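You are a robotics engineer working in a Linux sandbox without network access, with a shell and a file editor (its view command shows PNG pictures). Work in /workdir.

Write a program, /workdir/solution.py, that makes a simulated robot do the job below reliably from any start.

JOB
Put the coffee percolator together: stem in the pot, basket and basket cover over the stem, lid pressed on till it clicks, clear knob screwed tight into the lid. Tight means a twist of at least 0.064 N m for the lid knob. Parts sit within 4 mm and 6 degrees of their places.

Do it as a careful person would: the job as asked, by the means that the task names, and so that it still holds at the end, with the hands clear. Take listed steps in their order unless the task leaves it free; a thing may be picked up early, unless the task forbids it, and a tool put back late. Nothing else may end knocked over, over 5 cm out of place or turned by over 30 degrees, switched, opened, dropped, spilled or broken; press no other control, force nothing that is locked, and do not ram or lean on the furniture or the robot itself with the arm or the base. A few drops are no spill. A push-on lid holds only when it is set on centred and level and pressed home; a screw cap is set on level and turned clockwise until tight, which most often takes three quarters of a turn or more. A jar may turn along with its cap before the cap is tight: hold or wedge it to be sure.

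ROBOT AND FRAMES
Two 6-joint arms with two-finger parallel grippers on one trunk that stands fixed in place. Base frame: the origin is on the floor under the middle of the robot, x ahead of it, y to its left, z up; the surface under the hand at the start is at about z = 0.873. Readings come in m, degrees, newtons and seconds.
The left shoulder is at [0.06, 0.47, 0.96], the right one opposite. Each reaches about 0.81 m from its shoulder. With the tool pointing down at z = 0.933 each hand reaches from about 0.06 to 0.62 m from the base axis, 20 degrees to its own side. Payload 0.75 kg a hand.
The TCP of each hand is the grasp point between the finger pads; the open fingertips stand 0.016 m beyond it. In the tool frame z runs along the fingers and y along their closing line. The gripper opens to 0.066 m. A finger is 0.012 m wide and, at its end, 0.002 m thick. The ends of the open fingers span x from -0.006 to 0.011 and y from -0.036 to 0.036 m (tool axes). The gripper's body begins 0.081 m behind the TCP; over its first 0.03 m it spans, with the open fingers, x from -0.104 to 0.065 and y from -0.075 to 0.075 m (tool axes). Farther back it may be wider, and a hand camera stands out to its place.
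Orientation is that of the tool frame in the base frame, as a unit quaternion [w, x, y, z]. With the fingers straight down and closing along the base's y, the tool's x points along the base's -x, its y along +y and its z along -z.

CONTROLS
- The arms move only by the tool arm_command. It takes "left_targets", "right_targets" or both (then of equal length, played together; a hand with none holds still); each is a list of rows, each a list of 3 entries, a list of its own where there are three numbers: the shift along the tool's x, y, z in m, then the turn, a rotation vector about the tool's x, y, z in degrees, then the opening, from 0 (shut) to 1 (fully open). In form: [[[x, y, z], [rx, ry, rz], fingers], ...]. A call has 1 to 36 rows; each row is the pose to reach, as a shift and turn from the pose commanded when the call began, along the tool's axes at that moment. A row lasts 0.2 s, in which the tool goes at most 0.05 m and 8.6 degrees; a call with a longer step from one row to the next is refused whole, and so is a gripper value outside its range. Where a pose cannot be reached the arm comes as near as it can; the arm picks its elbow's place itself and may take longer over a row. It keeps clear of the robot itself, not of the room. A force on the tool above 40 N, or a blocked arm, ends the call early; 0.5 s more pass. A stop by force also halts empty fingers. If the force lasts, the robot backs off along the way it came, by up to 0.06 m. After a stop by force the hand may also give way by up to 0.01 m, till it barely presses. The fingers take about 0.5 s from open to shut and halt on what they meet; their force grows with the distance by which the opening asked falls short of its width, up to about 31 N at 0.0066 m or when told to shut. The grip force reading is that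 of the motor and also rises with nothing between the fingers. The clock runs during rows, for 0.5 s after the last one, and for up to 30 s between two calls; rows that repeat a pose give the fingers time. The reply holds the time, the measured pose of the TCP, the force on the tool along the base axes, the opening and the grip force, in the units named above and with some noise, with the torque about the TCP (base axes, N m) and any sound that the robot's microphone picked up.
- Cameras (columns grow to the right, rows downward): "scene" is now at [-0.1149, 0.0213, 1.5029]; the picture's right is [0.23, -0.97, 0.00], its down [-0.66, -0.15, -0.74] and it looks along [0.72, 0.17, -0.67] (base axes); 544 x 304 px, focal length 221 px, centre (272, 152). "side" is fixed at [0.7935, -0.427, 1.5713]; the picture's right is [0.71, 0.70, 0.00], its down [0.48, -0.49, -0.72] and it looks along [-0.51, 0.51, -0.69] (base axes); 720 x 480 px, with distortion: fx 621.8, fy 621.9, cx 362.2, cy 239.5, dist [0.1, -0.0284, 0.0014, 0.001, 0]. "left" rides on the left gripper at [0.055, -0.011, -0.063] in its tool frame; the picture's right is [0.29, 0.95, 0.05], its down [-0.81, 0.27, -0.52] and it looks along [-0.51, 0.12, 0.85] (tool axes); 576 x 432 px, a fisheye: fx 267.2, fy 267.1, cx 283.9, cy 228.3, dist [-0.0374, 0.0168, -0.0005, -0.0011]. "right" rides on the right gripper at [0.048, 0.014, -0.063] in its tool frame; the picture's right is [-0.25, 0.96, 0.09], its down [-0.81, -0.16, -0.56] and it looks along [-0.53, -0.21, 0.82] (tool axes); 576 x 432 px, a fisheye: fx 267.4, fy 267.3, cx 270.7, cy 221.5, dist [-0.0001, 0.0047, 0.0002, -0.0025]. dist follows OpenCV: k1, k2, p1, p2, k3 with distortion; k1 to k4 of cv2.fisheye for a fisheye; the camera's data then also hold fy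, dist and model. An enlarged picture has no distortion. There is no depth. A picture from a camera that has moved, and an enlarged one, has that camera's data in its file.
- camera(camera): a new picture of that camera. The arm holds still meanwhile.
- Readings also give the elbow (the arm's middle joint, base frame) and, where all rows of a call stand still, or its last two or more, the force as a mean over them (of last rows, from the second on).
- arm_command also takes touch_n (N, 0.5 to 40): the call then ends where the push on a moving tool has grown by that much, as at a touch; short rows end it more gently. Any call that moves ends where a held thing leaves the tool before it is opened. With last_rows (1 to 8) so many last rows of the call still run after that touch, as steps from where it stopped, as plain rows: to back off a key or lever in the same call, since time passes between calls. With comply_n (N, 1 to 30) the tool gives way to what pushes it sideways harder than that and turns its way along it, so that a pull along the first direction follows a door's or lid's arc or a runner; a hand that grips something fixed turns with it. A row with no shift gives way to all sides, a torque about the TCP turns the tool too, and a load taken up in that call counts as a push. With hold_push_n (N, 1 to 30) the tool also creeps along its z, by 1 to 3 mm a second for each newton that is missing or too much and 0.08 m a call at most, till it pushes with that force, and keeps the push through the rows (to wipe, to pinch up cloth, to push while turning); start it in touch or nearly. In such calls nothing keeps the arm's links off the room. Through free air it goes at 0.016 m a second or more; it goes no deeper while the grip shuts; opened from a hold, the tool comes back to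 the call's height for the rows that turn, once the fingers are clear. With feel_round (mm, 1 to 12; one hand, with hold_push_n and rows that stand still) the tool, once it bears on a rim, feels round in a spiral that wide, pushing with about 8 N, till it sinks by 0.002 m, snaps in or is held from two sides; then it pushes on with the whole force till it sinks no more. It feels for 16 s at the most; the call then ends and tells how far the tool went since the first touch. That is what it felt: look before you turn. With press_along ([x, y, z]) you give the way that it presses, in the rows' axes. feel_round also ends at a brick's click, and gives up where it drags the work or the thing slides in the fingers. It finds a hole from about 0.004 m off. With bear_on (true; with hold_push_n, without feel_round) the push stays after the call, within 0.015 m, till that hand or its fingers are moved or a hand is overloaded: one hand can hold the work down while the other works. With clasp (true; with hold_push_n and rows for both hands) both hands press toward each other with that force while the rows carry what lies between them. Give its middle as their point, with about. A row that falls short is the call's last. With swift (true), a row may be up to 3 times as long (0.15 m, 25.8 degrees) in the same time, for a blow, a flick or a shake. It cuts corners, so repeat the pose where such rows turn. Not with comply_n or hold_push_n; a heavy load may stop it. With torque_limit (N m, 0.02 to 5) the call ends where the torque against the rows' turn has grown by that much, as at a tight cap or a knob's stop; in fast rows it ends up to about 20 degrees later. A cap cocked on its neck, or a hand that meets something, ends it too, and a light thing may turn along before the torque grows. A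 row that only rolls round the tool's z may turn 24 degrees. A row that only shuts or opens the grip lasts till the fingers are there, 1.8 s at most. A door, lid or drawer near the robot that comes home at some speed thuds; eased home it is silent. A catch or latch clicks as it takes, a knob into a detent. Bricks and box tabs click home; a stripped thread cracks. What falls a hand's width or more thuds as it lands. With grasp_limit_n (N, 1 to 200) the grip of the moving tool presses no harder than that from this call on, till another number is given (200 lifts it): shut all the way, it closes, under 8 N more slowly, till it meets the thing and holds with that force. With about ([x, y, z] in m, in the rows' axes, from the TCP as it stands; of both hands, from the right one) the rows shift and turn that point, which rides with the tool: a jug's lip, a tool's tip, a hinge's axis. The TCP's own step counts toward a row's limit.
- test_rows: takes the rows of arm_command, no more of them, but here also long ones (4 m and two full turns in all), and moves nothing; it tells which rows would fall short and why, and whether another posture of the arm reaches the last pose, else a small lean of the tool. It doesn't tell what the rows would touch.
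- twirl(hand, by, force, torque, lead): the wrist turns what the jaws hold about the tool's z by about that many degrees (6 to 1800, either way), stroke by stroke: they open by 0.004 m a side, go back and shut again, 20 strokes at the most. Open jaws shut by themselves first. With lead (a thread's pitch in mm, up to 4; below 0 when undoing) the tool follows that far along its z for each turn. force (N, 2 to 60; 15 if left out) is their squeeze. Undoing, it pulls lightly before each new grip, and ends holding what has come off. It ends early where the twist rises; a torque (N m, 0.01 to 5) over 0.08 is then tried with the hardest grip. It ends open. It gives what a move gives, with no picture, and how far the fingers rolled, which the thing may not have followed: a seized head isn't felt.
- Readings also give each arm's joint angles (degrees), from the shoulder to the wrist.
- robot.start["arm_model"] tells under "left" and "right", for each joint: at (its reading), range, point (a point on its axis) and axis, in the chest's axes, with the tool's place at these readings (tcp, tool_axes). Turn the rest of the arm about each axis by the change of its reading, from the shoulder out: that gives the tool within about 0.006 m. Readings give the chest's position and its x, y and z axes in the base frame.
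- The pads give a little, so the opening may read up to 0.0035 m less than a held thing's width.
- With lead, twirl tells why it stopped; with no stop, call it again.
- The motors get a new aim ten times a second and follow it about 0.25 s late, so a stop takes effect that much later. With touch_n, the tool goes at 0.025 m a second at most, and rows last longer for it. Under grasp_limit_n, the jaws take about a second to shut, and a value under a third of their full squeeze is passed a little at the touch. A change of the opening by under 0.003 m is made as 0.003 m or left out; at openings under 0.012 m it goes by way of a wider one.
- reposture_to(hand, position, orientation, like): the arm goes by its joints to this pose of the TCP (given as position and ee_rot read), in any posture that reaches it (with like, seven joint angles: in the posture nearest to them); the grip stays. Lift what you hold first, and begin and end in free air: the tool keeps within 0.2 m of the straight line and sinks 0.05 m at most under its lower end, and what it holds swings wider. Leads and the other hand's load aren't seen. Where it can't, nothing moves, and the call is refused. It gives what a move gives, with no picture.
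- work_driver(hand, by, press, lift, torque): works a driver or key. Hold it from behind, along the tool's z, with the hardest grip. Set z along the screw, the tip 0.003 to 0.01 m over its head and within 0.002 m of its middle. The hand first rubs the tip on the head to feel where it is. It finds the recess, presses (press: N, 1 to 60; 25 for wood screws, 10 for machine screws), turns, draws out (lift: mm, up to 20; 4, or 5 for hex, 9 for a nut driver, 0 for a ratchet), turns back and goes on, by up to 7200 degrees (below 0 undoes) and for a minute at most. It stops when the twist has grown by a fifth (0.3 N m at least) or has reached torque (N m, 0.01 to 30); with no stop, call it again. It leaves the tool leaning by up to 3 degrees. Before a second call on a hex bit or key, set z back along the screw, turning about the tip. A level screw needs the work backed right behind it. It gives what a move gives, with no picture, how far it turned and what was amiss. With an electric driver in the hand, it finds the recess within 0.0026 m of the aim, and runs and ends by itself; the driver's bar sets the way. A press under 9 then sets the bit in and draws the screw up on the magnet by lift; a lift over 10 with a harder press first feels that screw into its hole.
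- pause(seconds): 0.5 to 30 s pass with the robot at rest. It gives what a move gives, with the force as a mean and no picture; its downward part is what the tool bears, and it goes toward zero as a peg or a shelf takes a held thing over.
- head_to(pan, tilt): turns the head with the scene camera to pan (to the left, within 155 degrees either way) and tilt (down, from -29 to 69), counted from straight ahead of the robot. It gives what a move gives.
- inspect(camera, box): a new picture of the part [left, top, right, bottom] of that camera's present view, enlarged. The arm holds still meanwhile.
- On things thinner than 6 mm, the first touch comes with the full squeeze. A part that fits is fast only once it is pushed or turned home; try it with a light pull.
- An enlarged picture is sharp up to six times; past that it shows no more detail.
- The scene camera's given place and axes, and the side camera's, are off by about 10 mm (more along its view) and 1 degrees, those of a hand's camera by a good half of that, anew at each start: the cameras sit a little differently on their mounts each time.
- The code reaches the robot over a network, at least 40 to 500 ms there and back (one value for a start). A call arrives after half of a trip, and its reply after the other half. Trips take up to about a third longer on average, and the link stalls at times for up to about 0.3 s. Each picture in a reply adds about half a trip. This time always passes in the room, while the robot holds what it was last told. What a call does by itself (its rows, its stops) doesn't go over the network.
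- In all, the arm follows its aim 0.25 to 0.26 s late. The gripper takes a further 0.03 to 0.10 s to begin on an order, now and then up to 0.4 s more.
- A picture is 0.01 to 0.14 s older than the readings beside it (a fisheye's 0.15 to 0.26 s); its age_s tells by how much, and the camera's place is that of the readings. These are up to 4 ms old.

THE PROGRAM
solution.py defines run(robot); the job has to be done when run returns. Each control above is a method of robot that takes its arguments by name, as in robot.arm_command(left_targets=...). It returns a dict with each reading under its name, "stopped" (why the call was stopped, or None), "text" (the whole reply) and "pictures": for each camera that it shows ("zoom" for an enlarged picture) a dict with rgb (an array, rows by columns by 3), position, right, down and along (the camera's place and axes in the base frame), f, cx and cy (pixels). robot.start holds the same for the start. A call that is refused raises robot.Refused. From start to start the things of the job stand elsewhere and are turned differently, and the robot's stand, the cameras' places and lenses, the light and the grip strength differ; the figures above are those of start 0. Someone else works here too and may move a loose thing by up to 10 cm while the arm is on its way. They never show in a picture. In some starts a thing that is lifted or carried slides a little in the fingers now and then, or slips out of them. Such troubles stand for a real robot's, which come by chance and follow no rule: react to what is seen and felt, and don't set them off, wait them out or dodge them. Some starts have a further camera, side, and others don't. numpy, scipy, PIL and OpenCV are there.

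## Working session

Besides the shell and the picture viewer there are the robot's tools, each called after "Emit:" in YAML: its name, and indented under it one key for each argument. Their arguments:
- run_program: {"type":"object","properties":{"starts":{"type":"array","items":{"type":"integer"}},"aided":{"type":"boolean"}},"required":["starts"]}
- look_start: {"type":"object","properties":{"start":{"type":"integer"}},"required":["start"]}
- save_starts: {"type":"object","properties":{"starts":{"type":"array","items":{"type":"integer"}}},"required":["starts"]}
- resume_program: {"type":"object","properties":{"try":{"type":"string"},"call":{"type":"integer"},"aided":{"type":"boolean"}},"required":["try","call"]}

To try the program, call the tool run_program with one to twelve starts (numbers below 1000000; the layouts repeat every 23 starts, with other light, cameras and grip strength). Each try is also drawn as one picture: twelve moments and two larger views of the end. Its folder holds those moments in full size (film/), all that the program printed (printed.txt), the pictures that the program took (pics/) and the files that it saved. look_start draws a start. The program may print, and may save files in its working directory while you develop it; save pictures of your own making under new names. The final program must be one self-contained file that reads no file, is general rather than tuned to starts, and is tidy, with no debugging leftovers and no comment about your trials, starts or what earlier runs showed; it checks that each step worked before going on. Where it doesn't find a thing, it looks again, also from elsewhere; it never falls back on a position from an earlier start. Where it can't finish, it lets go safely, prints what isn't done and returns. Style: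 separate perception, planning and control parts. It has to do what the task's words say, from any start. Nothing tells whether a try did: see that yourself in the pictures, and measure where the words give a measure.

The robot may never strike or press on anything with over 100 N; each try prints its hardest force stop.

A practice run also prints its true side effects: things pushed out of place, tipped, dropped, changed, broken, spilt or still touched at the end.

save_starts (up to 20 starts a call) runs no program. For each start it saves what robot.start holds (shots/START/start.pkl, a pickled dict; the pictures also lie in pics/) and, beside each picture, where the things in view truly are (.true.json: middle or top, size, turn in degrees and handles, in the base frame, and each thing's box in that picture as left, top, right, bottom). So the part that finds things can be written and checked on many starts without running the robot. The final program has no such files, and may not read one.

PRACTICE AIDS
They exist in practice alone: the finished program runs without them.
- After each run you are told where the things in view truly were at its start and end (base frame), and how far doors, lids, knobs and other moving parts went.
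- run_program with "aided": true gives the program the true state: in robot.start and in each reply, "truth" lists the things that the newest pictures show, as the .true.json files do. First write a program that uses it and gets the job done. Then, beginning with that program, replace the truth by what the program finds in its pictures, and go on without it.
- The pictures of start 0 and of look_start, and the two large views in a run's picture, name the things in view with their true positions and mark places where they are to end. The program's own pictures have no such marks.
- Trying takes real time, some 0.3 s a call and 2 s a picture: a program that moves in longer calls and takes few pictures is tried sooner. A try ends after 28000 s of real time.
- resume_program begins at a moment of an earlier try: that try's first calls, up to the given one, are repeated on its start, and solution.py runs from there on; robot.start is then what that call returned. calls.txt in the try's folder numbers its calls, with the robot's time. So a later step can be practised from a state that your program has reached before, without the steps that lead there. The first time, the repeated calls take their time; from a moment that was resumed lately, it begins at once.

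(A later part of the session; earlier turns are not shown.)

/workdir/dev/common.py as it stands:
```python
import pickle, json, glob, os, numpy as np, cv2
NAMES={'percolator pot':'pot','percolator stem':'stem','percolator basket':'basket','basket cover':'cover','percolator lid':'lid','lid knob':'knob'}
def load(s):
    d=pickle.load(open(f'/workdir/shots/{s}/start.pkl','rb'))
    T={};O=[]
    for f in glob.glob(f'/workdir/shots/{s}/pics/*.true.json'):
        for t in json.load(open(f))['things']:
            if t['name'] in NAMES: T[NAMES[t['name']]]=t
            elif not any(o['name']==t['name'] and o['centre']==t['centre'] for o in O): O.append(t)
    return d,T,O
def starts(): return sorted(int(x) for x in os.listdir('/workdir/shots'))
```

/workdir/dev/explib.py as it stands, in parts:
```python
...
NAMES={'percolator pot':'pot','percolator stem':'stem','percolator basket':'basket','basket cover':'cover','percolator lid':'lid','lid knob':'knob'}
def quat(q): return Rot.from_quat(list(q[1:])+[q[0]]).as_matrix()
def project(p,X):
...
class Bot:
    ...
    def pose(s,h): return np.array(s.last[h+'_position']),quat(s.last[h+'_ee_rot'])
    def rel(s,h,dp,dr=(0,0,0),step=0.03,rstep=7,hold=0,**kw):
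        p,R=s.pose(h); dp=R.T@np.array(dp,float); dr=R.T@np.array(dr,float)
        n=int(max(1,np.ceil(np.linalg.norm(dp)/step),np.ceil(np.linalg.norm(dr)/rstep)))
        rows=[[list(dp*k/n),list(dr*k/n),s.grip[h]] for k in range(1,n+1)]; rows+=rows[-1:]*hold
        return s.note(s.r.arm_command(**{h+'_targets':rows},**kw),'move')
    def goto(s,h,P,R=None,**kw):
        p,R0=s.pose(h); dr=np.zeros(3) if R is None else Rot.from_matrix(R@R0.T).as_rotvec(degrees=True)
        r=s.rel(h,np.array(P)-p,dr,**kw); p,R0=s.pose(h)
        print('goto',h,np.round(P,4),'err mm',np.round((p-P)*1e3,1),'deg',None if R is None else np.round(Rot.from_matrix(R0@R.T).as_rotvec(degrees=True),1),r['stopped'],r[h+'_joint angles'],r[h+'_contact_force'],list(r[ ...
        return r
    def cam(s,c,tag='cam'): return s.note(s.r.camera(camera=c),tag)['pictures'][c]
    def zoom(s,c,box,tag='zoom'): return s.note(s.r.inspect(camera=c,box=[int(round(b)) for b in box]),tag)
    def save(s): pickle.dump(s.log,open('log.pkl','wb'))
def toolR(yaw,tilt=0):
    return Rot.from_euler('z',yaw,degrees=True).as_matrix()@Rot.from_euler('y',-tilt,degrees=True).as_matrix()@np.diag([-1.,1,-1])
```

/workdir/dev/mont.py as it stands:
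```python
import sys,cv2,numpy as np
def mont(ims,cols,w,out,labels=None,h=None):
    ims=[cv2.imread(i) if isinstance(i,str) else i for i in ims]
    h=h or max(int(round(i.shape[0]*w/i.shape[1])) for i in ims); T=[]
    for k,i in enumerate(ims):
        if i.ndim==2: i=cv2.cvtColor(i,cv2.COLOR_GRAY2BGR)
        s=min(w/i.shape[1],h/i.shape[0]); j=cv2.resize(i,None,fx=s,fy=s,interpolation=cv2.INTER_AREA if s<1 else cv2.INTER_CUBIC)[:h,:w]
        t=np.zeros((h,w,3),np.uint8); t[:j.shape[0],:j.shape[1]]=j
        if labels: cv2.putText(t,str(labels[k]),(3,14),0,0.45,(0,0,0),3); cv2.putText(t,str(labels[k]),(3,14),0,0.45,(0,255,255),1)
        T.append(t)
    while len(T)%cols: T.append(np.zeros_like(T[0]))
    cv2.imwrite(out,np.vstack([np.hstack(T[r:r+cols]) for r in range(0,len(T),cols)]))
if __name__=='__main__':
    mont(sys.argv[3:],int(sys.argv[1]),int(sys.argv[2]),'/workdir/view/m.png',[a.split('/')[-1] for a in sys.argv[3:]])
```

View /workdir/view/m.png

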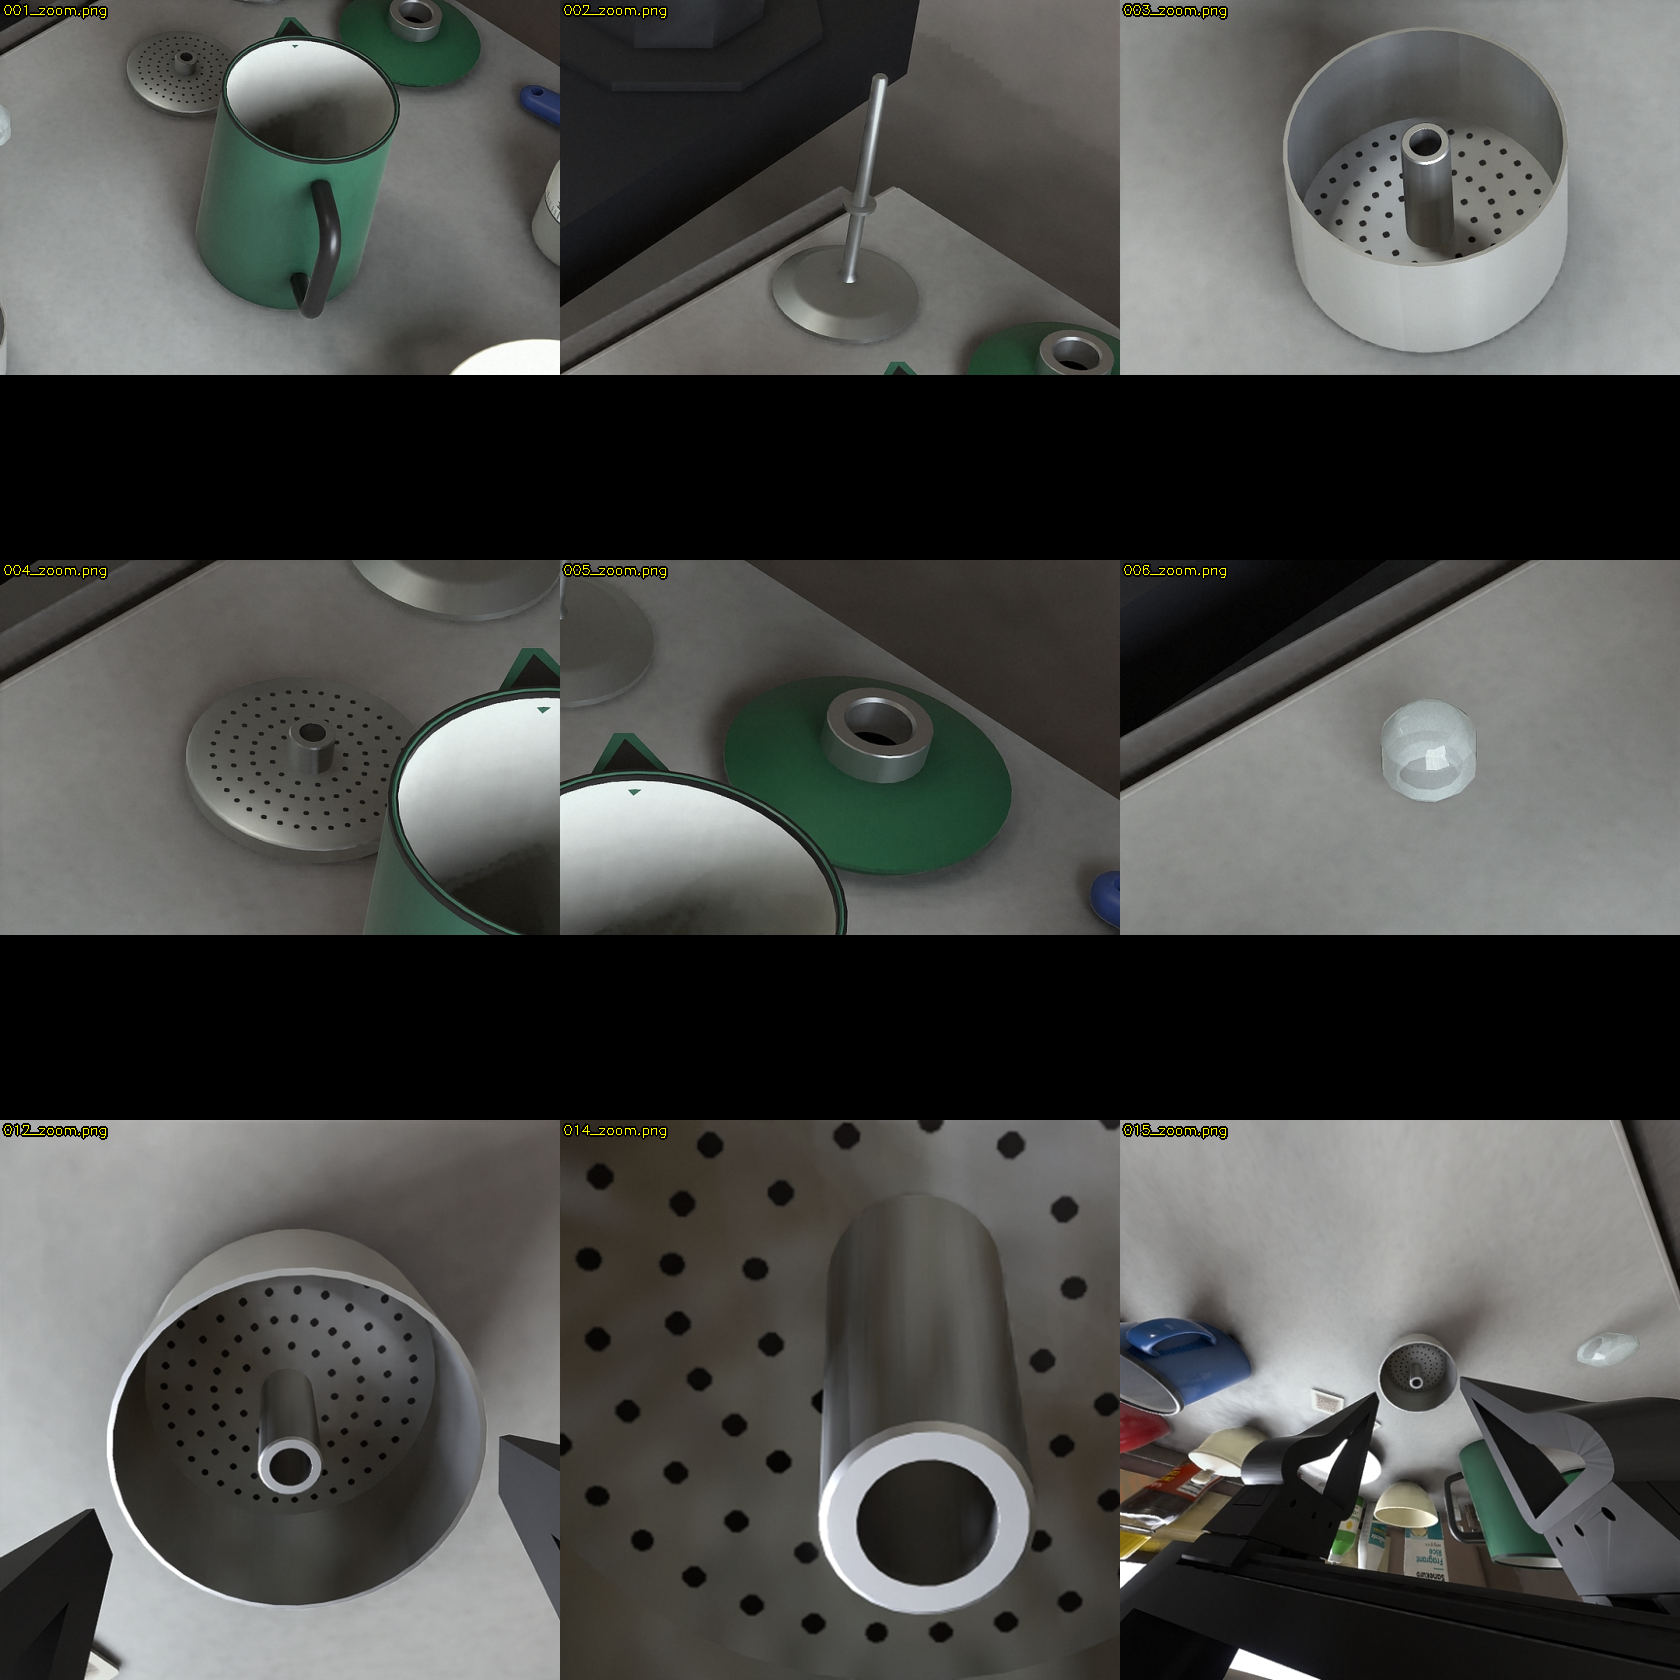

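```bash
cd /workdir; python3 - <<E
import sys; sys.path.insert(0,'dev')
from common import *
from mont import mont
ims=[]
for s in range(23):
    d,T,O=load(s)
    im=np.full((260,400,3),255,np.uint8); S=400
    px=lambda p:(int(200-p[1]*S),int(260-(p[0]-0.15)*S))
    for sh,c in (((0.06,0.47),(255,160,160)),((0.06,-0.47),(160,160,255))):
        for r in (0.51,0.64): cv2.circle(im,px(sh),int(r*S),c,1,cv2.LINE_AA)
    for o in O:
        if o['name']=='utensil drawer':
            a=np.array(o['axis'][:2]); h=np.array(o['handles'][0][:2])-a*(o['now']+0.01); t=np.array([-a[1],a[0]])
            cv2.line(im,px(h-t),px(h+t),(120,120,120),1)
        elif o['centre'][2]>0.85: cv2.circle(im,px(o['centre']),int(o.get('size',[0,0.04])[1]/2*S),(150,150,150),1)
    for k,t in T.items():
        cv2.circle(im,px(t['centre']),int(t['size'][1]/2*S),(0,120,0) if k in('pot','lid') else (0,0,0),1,cv2.LINE_AA)
        cv2.putText(im,k[0].upper(),(px(t['centre'])[0]-5,px(t['centre'])[1]+5),0,0.45,(0,0,200),1)
    cv2.line(im,px(T['pot']['centre']),px(T['pot']['handles'][0]),(0,0,0),2)
    ims.append(im)
mont(ims,4,400,'view/m.png',list(range(23)))
E
cat dev/explib.py > solution.py; cat >> solution.py <<'E'
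def zoomat(b,h,P,rad,tag):
    p0=b.r.start['pictures'][h]; R0=quat(b.r.start[h+'_ee_rot']); t0=np.array(b.r.start[h+'_position']); t,R=b.pose(h)
    p=dict(p0); M=R@R0.T
    p['position']=t+M@(p0['position']-t0)
    for a in('right','down','along'): p[a]=M@p0[a]
    c=project(p,P)[0]; w=rad/np.linalg.norm(p['position']-P)*p['f']
    try: return b.zoom(h,[max(0,c[0]-w),max(0,c[1]-w),min(576,c[0]+w),min(432,c[1]+w)],tag)
    except Exception as e: print('refused',tag,e)
def run(robot):
    b=Bot(robot); T={k:np.array(t['centre']) for k,t in b.T.items()} or {NAMES[t['name']]:np.array(t['centre']) for t in robot.start['truth']}
    b.goto('right',[0.36,-0.30,1.0],toolR(0),hold=1)
    for g in (1,0.6,0.25,0):
        b.grip['right']=g; b.rel('right',[0,0,0],hold=3); print(b.last['right_finger_gap'])
        b.cam('right',f'fing{g}'); b.zoom('right',[130,100,450,420],f'fing{g}')
    b.grip['right']=1
    b.goto('right',[0.36,-0.12,1.12],toolR(90),hold=1)
    b.goto('left',[0.36,0.15,1.08],toolR(0),hold=1)
    zoomat(b,'right',np.array([0.36,0.15,1.16]),0.15,'gripper_side')
    b.goto('right',[0.36,-0.12,1.16],toolR(90,50),hold=1)
    zoomat(b,'right',np.array([0.36,0.15,1.16]),0.15,'gripper_side')
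    b.goto('left',[0.36,0.15,1.08],toolR(-90),hold=1)
    zoomat(b,'right',np.array([0.36,0.15,1.16]),0.15,'gripper_front')
    b.goto('left',[0.36,0.15,1.08],toolR(0),hold=1)
    b.goto('left',[0.36,0.15,1.08],toolR(90),hold=1)
    zoomat(b,'right',np.array([0.36,0.15,1.16]),0.15,'gripper_back')
    b.goto('right',[0.3,-0.3,1.13],toolR(0),hold=1)
    for k,dz,rad in (('cover',0.06,0.06),('knob',0.06,0.035),('lid',0.07,0.07),('stem',0.11,0.08)):
        for yaw in (0,-70):
            b.goto('left',np.r_[T[k][:2],1.08],toolR(yaw),hold=1)
            b.goto('left',T[k]+[0,0,dz],toolR(yaw),hold=1)
            zoomat(b,'left',T[k],rad,k)
            b.goto('left',np.r_[T[k][:2],1.08],toolR(yaw),hold=1)
    b.goto('left',[0.38,0.2,1.12],toolR(50))
    R=toolR(-40,32)@Rot.from_euler('z',-170,degrees=True).as_matrix()
    b.goto('left',[0.38,0.2,1.12],R)
    for z in (1.12,1.06,1.0):
        b.goto('left',np.r_[T['pot'][:2],z],R,hold=1)
        b.cam('left','pot')
        zoomat(b,'left',T['pot']+[0,0,0.068 if z>1 else -0.06],0.07,'pot')
    b.goto('left',np.r_[T['pot'][:2],1.1],R,hold=1)
    b.save()
E
```

```text
(no output)
```

View /workdir/view/m.png

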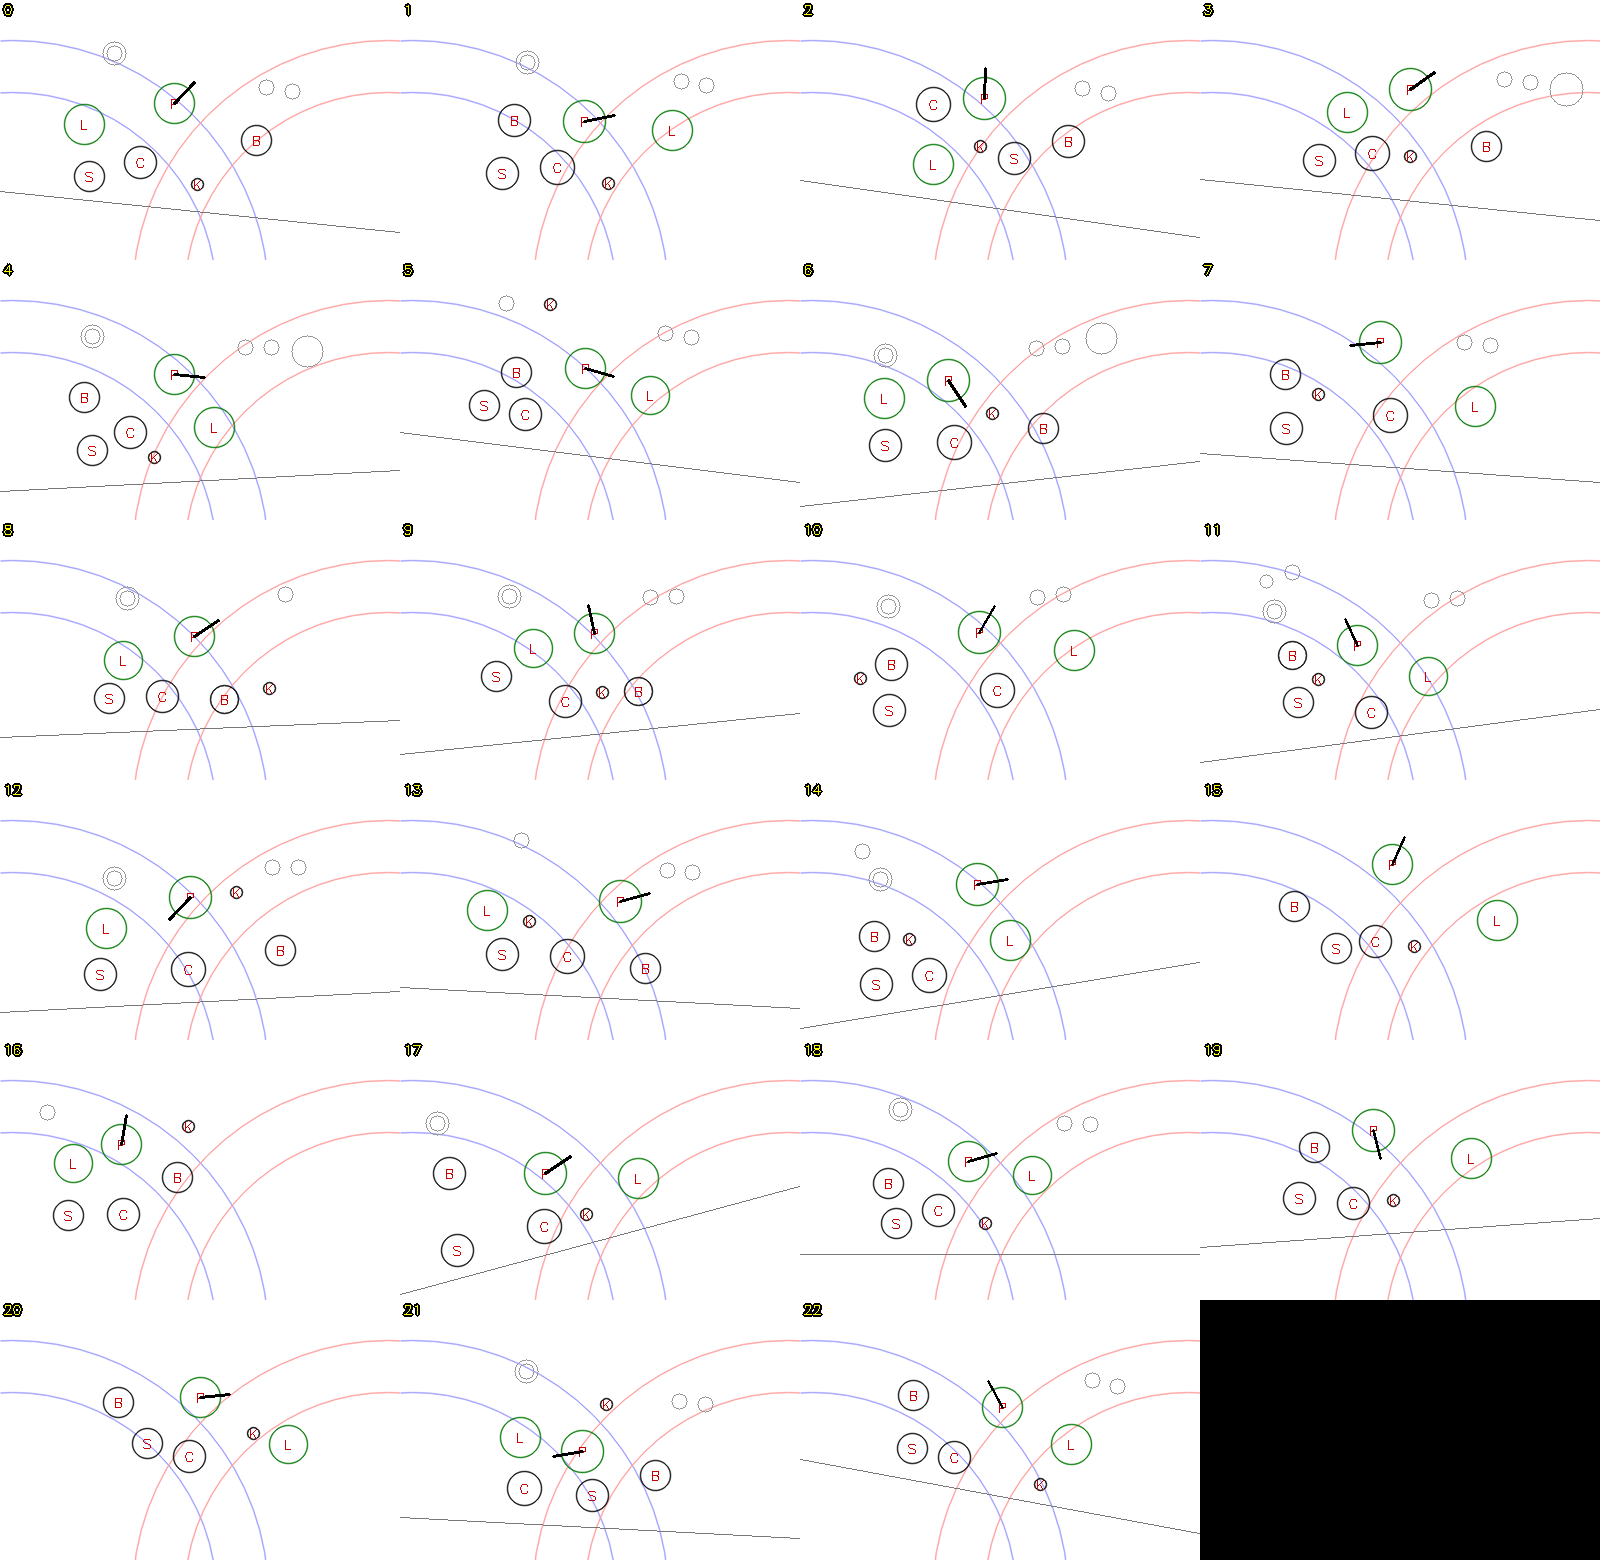

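Emit:
run_program:
  starts: [0]
  aided: true

```text
start 0: the program ran to its end; ended at 107 s after 68 calls; force stops 0; side effects: none; picture: runs/004_start0/film.png
truly, at the start (base frame, m): percolator pot middle [0.541, 0.065, 0.941], turned -45.0 degrees; percolator stem middle [0.358, 0.275, 0.945], turned -163.0 degrees; percolator basket middle [0.449, -0.141, 0.896], turned 26.0 degrees; basket cover middle [0.395, 0.148, 0.883], turned -98.0 degrees; percolator lid middle [0.489, 0.288, 0.89], turned -48.0 degrees; lid knob middle [0.339, 0.007, 0.888], turned 55.0 degrees; tea bag middle [0.582, -0.167, 0.877]; tea strainer middle [0.342, -0.152, 0.735], turned -86.0 degrees; tea bag middle [0.572, -0.231, 0.877]; wooden spoon middle [0.343, 0.15, 0.72], turned -94.0 degrees; dial middle [0.667, 0.213, 0.921], turned to 0.0 degrees (shut 0.0, open 355.0); utensil drawer middle [0.419, 0.024, 0.744], slid to 0.0425 (shut 0.0, open 0.36); kitchen timer middle [0.667, 0.213, 0.891], turned -82.0 degrees
truly, at the end (base frame, m): percolator pot middle [0.542, 0.065, 0.941], turned -45.0 degrees; percolator stem middle [0.358, 0.275, 0.945], turned -163.0 degrees; percolator basket middle [0.449, -0.141, 0.896], turned 26.0 degrees; basket cover middle [0.395, 0.148, 0.883], turned -98.0 degrees; percolator lid middle [0.489, 0.288, 0.89], turned -48.0 degrees; lid knob middle [0.339, 0.007, 0.888], turned 55.0 degrees; dial middle [0.667, 0.213, 0.921], turned to 0.0 degrees (shut 0.0, open 355.0); salt shaker middle [0.729, 0.152, 0.917], turned -93.0 degrees; kitchen timer middle [0.667, 0.213, 0.891], turned -82.0 degrees; cereal bowl middle [0.749, 0.018, 0.909], turned -66.0 degrees; tea bag middle [0.582, -0.167,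 0.877]; pepper shaker middle [0.747, 0.244, 0.917], turned -96.0 degrees; enamel mug middle [0.551, -0.372, 0.912], turned 152.0 degrees; dish brush middle [0.694, 0.301, 0.892], turned 1.0 degrees; side plate middle [0.716, -0.176, 0.883], turned -130.0 degrees; tea bag middle [0.572, -0.231, 0.877]
truly, parts that move: dial turns from 0 (shut) to 355 (open) degrees: 0 at the start, 0 to 0 on the way, 0 at the end; utensil drawer slides from 0 (shut) to 360 (open) mm: 42.5 at the start, 42.5 to 42.5 on the way, 42.5 at the end
2] deg [-0.7  0.5 -0.2] None [22.2, 22.2, 0.0, 57.0, 0.8, 101.1, 22.1] [-6.5, 3.1, -3.8] []
goto left [0.489 0.288 0.96 ] err mm [4.2 2.3 8.9] deg [-0.2 -0.5  0.7] None [22.6, 22.8, 0.0, 75.9, 0.0, 80.9, 23.2] [1.2, 0.2, 2.4] []
goto left [0.489 0.288 1.08 ] err mm [-4.8 -1.  -6.3] deg [0.3 0.6 0.2] None [23.3, 22.6, 0.0, 55.9, 0.0, 102.2, 23.5] [-7.7, 3.6, -4.0] []
goto left [0.489 0.288 1.08 ] err mm [-0.2 -3.4 -0.4] deg [-0.2 -0.  -0.2] None [23.3, 23.6, 0.0, 53.2, 0.1, 103.1, -46.9] [-4.2, 1.0, -1.7] []
goto left [0.489 0.288 0.96 ] err mm [ 0.2 -2.8  0.4] deg [ 0.1  0.2 -0.3] None [23.3, 23.1, 0.0, 77.0, -0.1, 80.1, -47.0] [5.4, -2.1, 1.1] []
goto left [0.489 0.288 1.08 ] err mm [-1.1  1.8  5.2] deg [ 0.1 -0.2 -0.2] None [22.9, 23.1, 0.0, 52.9, -0.2, 103.8, -47.4] [-4.0, 1.7, -2.4] []
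goto left [0.358 0.275 1.08 ] err mm [ 3.5  1.8 -5.1] deg [0.2 0.2 0.3] None [32.7, 0.0, 0.0, 87.2, 0.0, 93.1, 33.0] [6.1, -2.8, 2.5] []
goto left [0.358 0.275 1.055] err mm [ 0.1  0.6 -0.7] deg [-0.1 -0.3  0.1] None [33.1, -0.9, 0.0, 92.2, 0.0, 88.4, 33.2] [5.6, -3.1, 2.9] []
goto left [0.358 0.275 1.08 ] err mm [-3.5  1.9 -3.2] deg [0.2 0.5 0.1] None [33.1, -0.9, 0.0, 88.0, 0.1, 93.6, 33.2] [-1.1, 1.1, -3.5] []
goto left [0.358 0.275 1.08 ] err mm [0.5 0.8 3.8] deg [-0.2 -0.4  0.5] None [33.1, -0.8, 0.0, 86.5, -0.2, 93.9, -36.4] [-2.9, 2.0, -2.2] []
goto left [0.358 0.275 1.055] err mm [ 1.4 -1.8  4. ] deg [-0.5 -0.7  0.1] None [33.3, -0.8, 0.0, 91.2, 0.0, 88.8, -36.6] [2.0, -0.6, 2.9] []
goto left [0.358 0.275 1.08 ] err mm [-2.2  0.2 -3.4] deg [ 0.4  0.6 -0.4] None [33.3, -0.5, 0.0, 87.4, 0.0, 93.8, -37.1] [-5.0, 2.8, -4.0] []
goto left [0.38 0.2  1.12] err mm [2.6 0.7 0. ] deg [ 0.3  0.1 -0.5] None [39.9, 14.7, 0.0, 58.9, -0.1, 106.7, 89.3] [-5.8, 5.9, -5.7] []
goto left [0.38 0.2  1.12] err mm [ 1.3 -1.4 -2. ] deg [ 0.1 -0.  -0.1] None [40.3, -8.3, 0.0, 94.2, -0.2, 62.1, 170.2] [4.8, -3.1, 3.1] []
goto left [0.541 0.065 1.12 ] err mm [-12.7   9.9   0.9] deg [ 0.1 -0.1  0.1] None [40.3, 43.0, 0.0, 16.6, -0.3, 88.4, 170.1] [-3.0, 4.5, -2.8] []
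goto left [0.541 0.065 1.06 ] err mm [  1.5  -3.2 -12.3] deg [ 0.6  0.8 -0. ] None [40.2, 39.2, 0.0, 38.5, 0.0, 71.3, 170.2] [11.8, -9.3, 4.8] []
goto left [0.541 0.065 1.   ] err mm [-0.5 -1.8  8.4] deg [-0.9 -0.6 -0.1] None [40.2, 34.9, 0.0, 54.5, 0.3, 57.5, 170.1] [8.3, -7.6, 6.5] []
goto left [0.541 0.065 1.1  ] err mm [-3.7  1.5  3.1] deg [-0.2 -0.1 -0.3] None [40.2, 44.9, 0.0, 17.0, 0.1, 85.9, 169.9] [-5.3, 4.4, -2.8] []
```

```bash
cd /workdir; cat >> dev/common.py <<'E'
def logpics(run):
    L=pickle.load(open(glob.glob(f'/workdir/runs/{run}*/log.pkl')[0],'rb')); out=[]; last=None
    for tag,r in L:
        if 'left_position' in r: last=r
        if tag!='start':
            for c,p in r['pictures'].items(): out.append((tag,c,p,last))
    return out
E
python3 - <<E
import sys; sys.path.insert(0,'dev')
from common import *
from mont import mont
P=logpics('004')
print([(i,p[0],p[1]) for i,p in enumerate(P)])
sel=[1,3,5,7,8,9,10,11,21,23,25,19]
mont([P[i][2]['rgb'][...,::-1] for i in sel],4,480,'view/m.png',[f'{i} {P[i][0]}' for i in sel])
E
head -c 1500 runs/004_start0/printed.txt
```

```text
[(0, 'fing1', 'right'), (1, 'fing1', 'zoom'), (2, 'fing0.6', 'right'), (3, 'fing0.6', 'zoom'), (4, 'fing0.25', 'right'), (5, 'fing0.25', 'zoom'), (6, 'fing0', 'right'), (7, 'fing0', 'zoom'), (8, 'gripper_side', 'zoom'), (9, 'gripper_side', 'zoom'), (10, 'gripper_front', 'zoom'), (11, 'gripper_back', 'zoom'), (12, 'cover', 'zoom'), (13, 'cover', 'zoom'), (14, 'knob', 'zoom'), (15, 'knob', 'zoom'), (16, 'lid', 'zoom'), (17, 'lid', 'zoom'), (18, 'stem', 'zoom'), (19, 'stem', 'zoom'), (20, 'pot', 'left'), (21, 'pot', 'zoom'), (22, 'pot', 'left'), (23, 'pot', 'zoom'), (24, 'pot', 'left'), (25, 'pot', 'zoom')]
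goto right [ 0.36 -0.3   1.  ] err mm [ 0.6  2.4 -3.8] deg [ 0.3  0.5 -0.2] None [29.5, -1.1, 0.0, 103.6, 0.6, 77.7, 29.5] [5.9, 3.5, 0.4] []
0.066
0.04
0.017
0.0
goto right [ 0.36 -0.12  1.12] err mm [-0.4 -3.7  3.4] deg [-0.2 -0.2 -0.5] None [49.2, 25.3, 0.0, 41.6, -0.2, 113.2, -40.4] [-6.7, -7.1, -5.3] []
goto left [0.36 0.15 1.08] err mm [-3.4  2.5 -1. ] deg [ 0.5  0.5 -0.3] None [46.9, 16.1, 0.0, 64.9, 0.1, 99.7, 46.6] [-6.4, 6.3, -4.5] []
goto right [ 0.36 -0.12  1.16] err mm [-0.2  2.4 -4.3] deg [-0.6  0.3  0.7] None [33.5, 0.9, 0.0, 84.1, 43.2, 69.5, -63.3] [5.2, 4.7, 3.7] []
goto left [0.36 0.15 1.08] err mm [ 1.4 -2.6  1.1] deg [-0.3 -0.2  0.3] None [46.9, 17.1, 0.0, 63.1, 0.0, 99.6, -42.8] [-3.9, 3.5, -2.9] []
goto left [0.36 0.15 1.08] err mm [ 1.8 -2.3  0.8] deg [-0.2 -0.3 -0.6] None [46.9, 17.1, 0.0, 63.1, -0.1, 99.5, 46.2] [2.4, -3.2, 2.1] []
goto left [0.36 0.15 1.08] err mm [-0.4 -0.1 -4.7] deg [ 0.6  0.8 -0.2] None [46.8, 17.1, 0.0, 64.1, 0.2, 99.7, 136.7] [-1.0, 0.9, -1.7] []
goto right [ 0.3  -0.3   1.13] err mm [-3.3 -1.3  2.4] deg [ 1.1 -0.6  0.3] None [35.1, -12.3, 0.0, 89.6, 0.6, 101.7, 34.9] [-0.7, -0.4, -0.4] []
goto left [0.395 0.148 1.08 ] err mm [-0.7  1.8  3.9] deg [-0.3 -0.3  0.8] None [43.7, 22.3, 0.0, 54.4, 0.0, 102.8, 44.5] [-4.2, 3.7, -3.1] []
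goto left [0.395 0.148 0.943] err mm [ 3.1 -0.8  2.7] deg [-0.7 -0.8  0.5] None [43.7, 22.9, 0.0, 80.2, 0.0, 75.8, 44.1] [0.6, -0.5, 1.9] []
goto left [0.395 0.148 1.08 ] err mm [-2.1  2.6 -2.2] deg [ 
```

View /workdir/view/m.png

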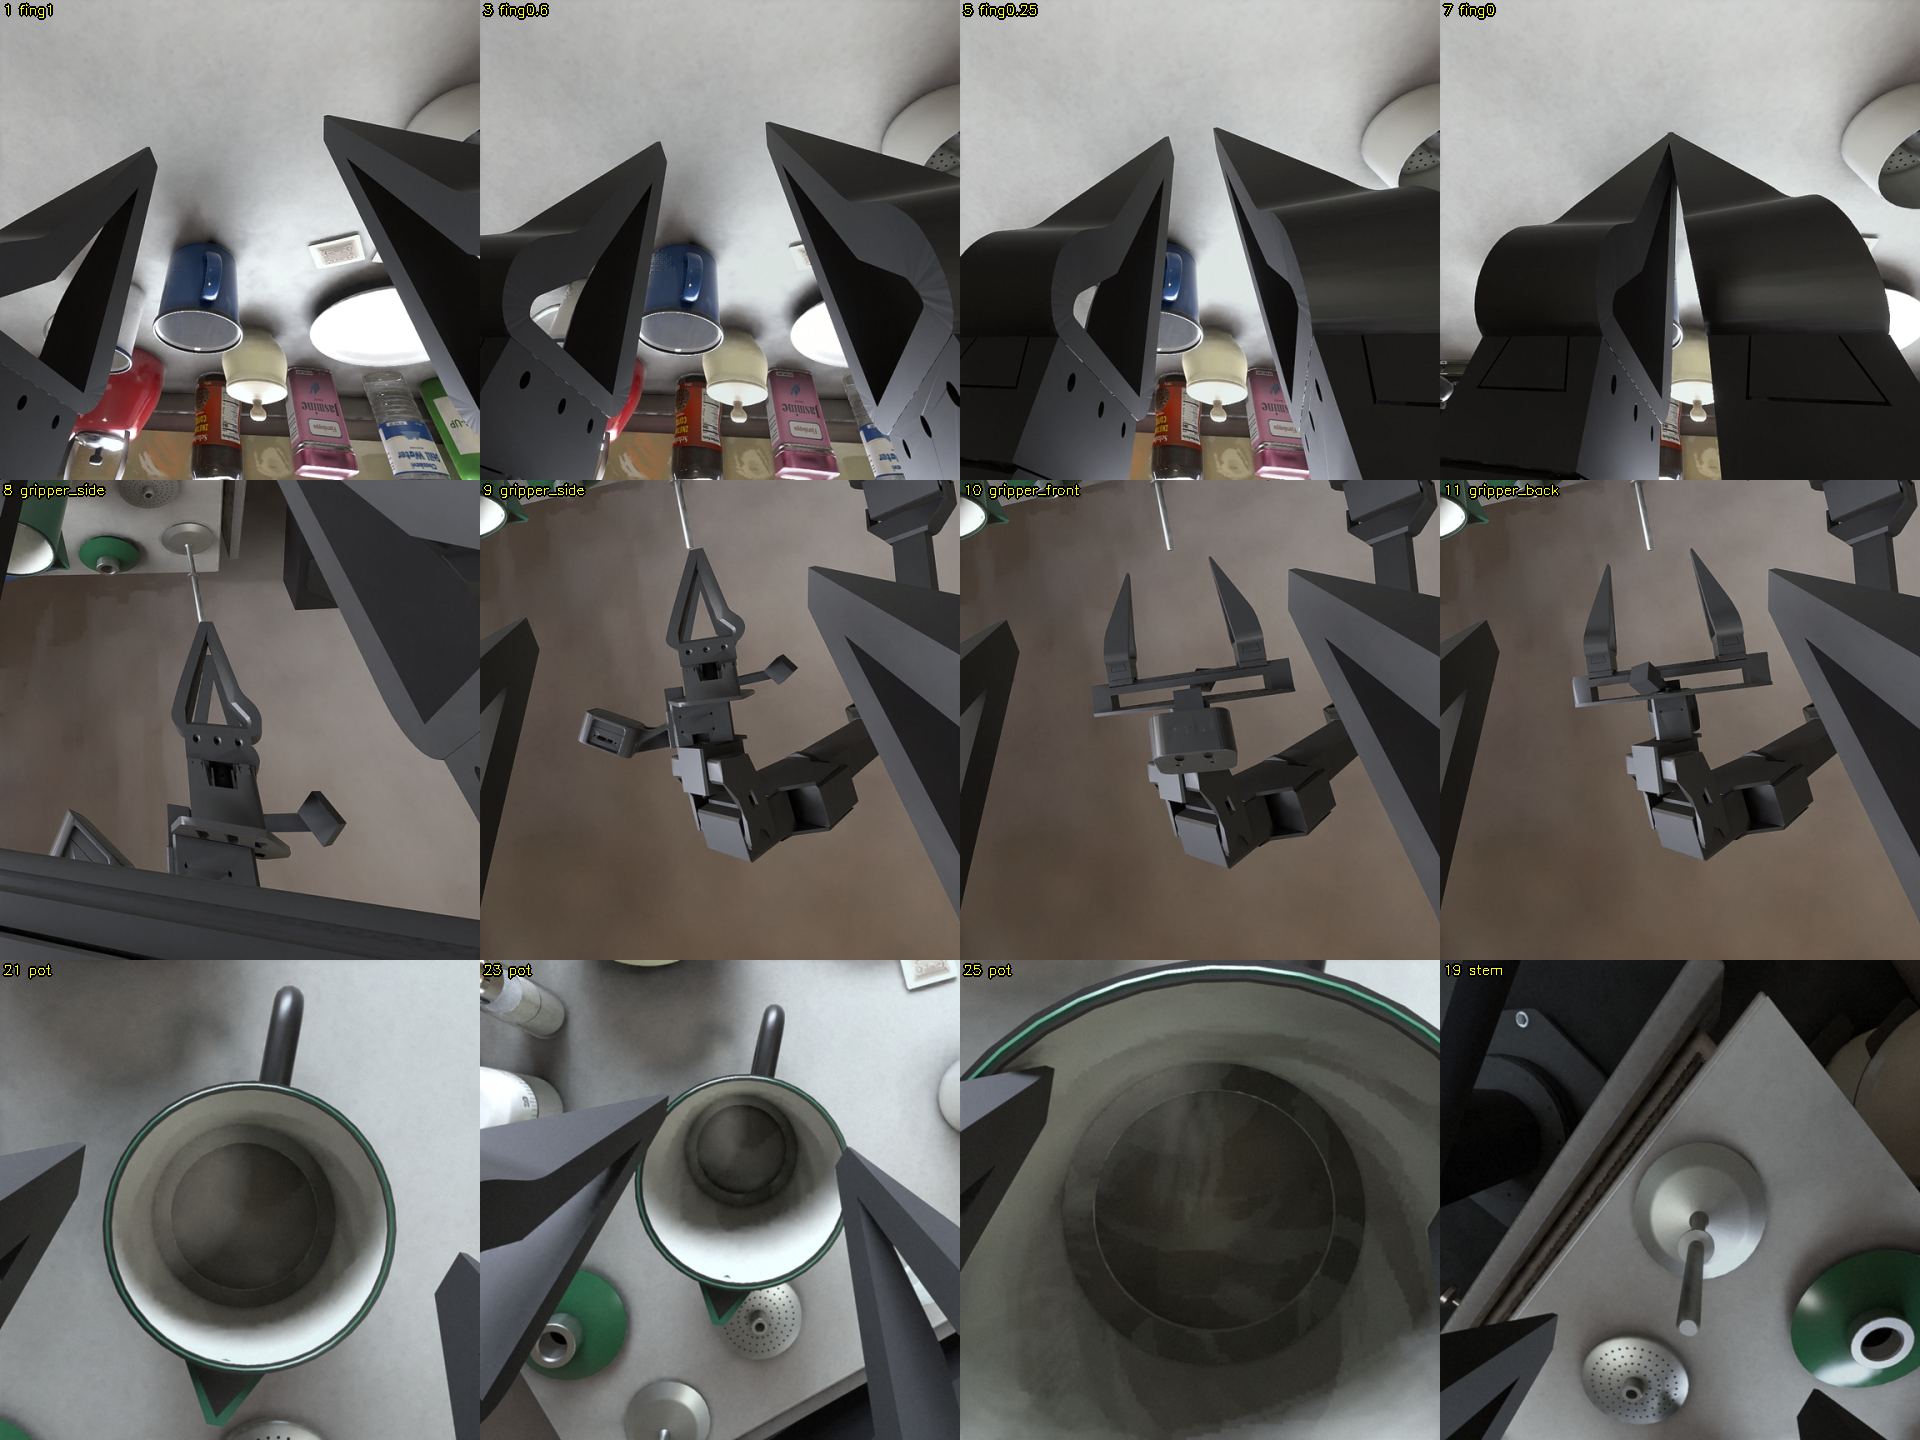

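```bash
cd /workdir; python3 - <<E
import sys; sys.path.insert(0,'dev')
from common import *
from mont import mont
P=logpics('004')
sel=[12,14,15,16,18,9]
mont([P[i][2]['rgb'][...,::-1] for i in sel],3,576,'view/m.png',[f'{i} {P[i][0]}' for i in sel])
# common scale of all parts
A=[]
for s in range(23):
    T=load(s)[1]; A.append([v for k in ('pot','stem','basket','cover','lid','knob') for v in (T[k]['size'] if k=='pot' else T[k]['size'][1:])])
A=np.array(A)*1000; sc=A.sum(1); sc/=sc.mean(); m=(A/sc[:,None]).mean(0)
print(np.round(sc,3)); print(np.round(m,2)); print(np.round((A-sc[:,None]*m).std(0),2)); print(np.round(m*sc[0],2))
print(np.round([np.polyfit(sc,A[:,j],1)[0] for j in range(A.shape[1])],1))
E
```

```text
[0.999 1.034 1.034 1.021 0.996 0.968 1.012 1.021 0.96  0.954 1.034 0.96
 1.011 1.026 1.007 0.997 0.986 1.032 0.973 1.005 0.967 1.007 0.997]
[164.56 104.22 135.39  79.26 143.04  77.3   44.43  84.13  19.35 100.43
  32.96  31.05  28.44]
[0.25 0.29 0.2  0.22 0.3  0.18 0.26 0.24 0.32 0.27 0.25 0.22 0.34]
[164.32 104.06 135.19  79.14 142.83  77.19  44.37  84.    19.32 100.28
  32.91  31.    28.39]
[165.7 101.4 134.7  80.3 145.4  78.   45.1  85.2  18.3 104.7  32.4  28.4
  24.9]
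```

View /workdir/view/m.png

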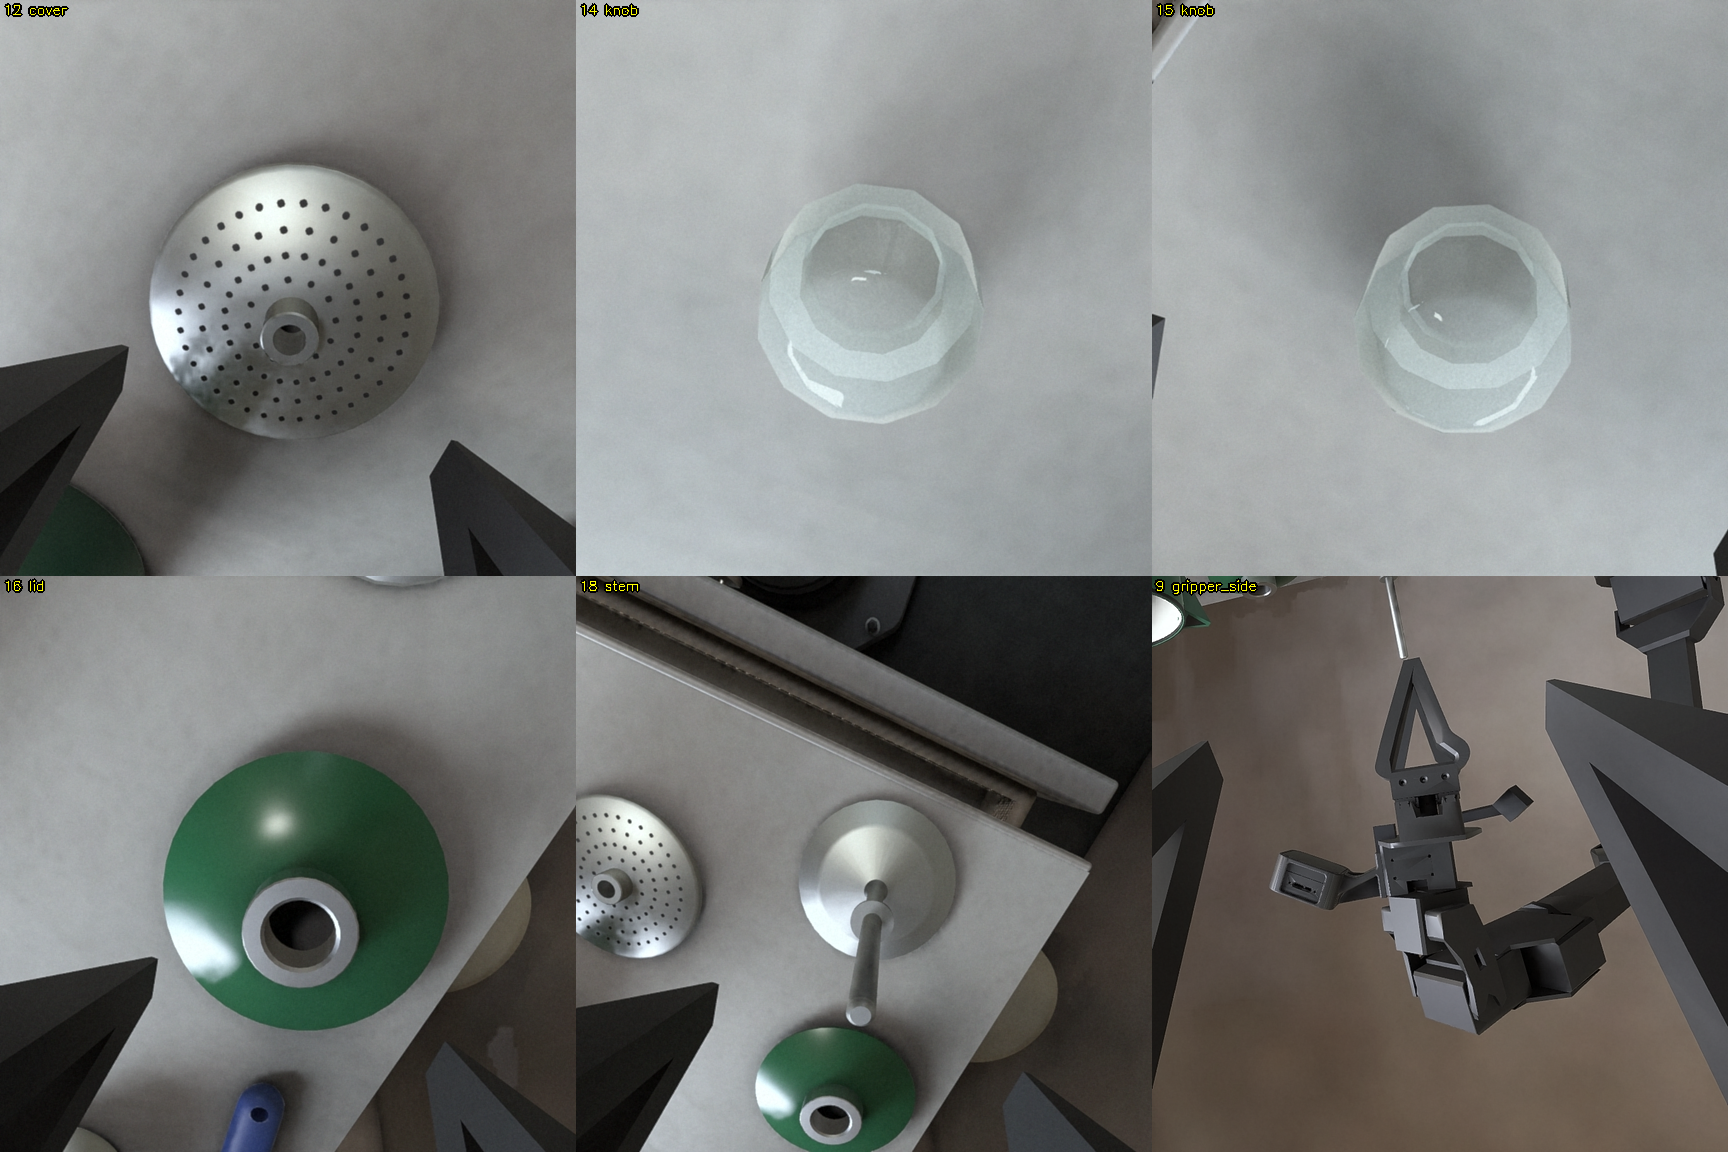

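```bash
cd /workdir; python3 - <<'E'
s=open('solution.py').read()
i=s.index('def zoomat'); j=s.index('def run')
open('dev/explib.py','a').write(s[i:j])
E
cat dev/explib.py > solution.py; cat >> solution.py <<'E'
def run(robot):
    b=Bot(robot); T={NAMES[t['name']]:np.array(t['centre']) for t in robot.start['truth'] if t['name'] in NAMES}
    z0=b.T['pot']['foot_top_z'][0]
    def sideview(h,k,az,back,rad,zt=0.05,tilt=60,at=None):
        d=np.array([np.cos(np.radians(az)),np.sin(np.radians(az)),0]); P=T[k]-d*back; P[2]=1.08
        b.goto(h,P,toolR(az,tilt)); P[2]=z0+zt+0.02
        b.goto(h,P,toolR(az,tilt)); P[2]=z0+zt
        b.goto(h,P,toolR(az,tilt),hold=1,step=0.005)
        for a,r in at or [(0,rad)]: zoomat(b,h,T[k]+[0,0,a],r,k)
        P[2]=1.08; b.goto(h,P,toolR(az,tilt))
    if T['lid'][1]>0:
        sideview('right','basket',50,0.06,0.06)
        sideview('right','knob',80,0.02,0.035)
        sideview('right','pot',80,0.11,0.1,zt=0.12,at=[(0,0.12),(0.06,0.07)])
        b.goto('right',[0.33,-0.3,1.1],toolR(40,20))
        sideview('left','cover',-10,0.04,0.06)
        sideview('left','stem',-10,0.05,0.06,at=[(-0.06,0.06),(0,0.08)])
        sideview('left','stem',-10,0.02,0.06,zt=0.13,at=[(0.07,0.025),(0,0.025)])
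    else:
        sideview('right','lid',50,0.05,0.075,zt=0.045)
        sideview('right','pot',66,0.12,0.1,zt=0.1,at=[(0,0.14)])
        b.goto('right',[0.33,-0.3,1.1],toolR(40,20))
    b.goto('left',[0.40,0.12,1.07],toolR(-45),hold=1)
    def st(d,n=1,hold=0):
        p0,_=b.pose('left'); r=b.rel('left',np.array(d)*1e-3,step=np.linalg.norm(d)*1e-3/n+1e-9,hold=hold); p,R=b.pose('left')
        print(d,n,np.round((p-p0)*1e3,1),r['left_joint angles'],r['left_contact_force'],r['left_wrist_torque'],r['time'])
    st([0,0,0]); st([0,0,0],hold=5)
    for ax in ([0,0,-1],[0.7,0.7,0],[0.7,-0.7,0]):
        for sg in (1,-1):
            for i in range(10): st([sg*a for a in ax])
    for i in range(2):
        for ax in ([0,0,-1],[0.7,0.7,0],[0.7,-0.7,0]):
            for sg in (10,-10): st([sg*a for a in ax],1+4*i)
    b.save()
E
```

```text
(no output)
```

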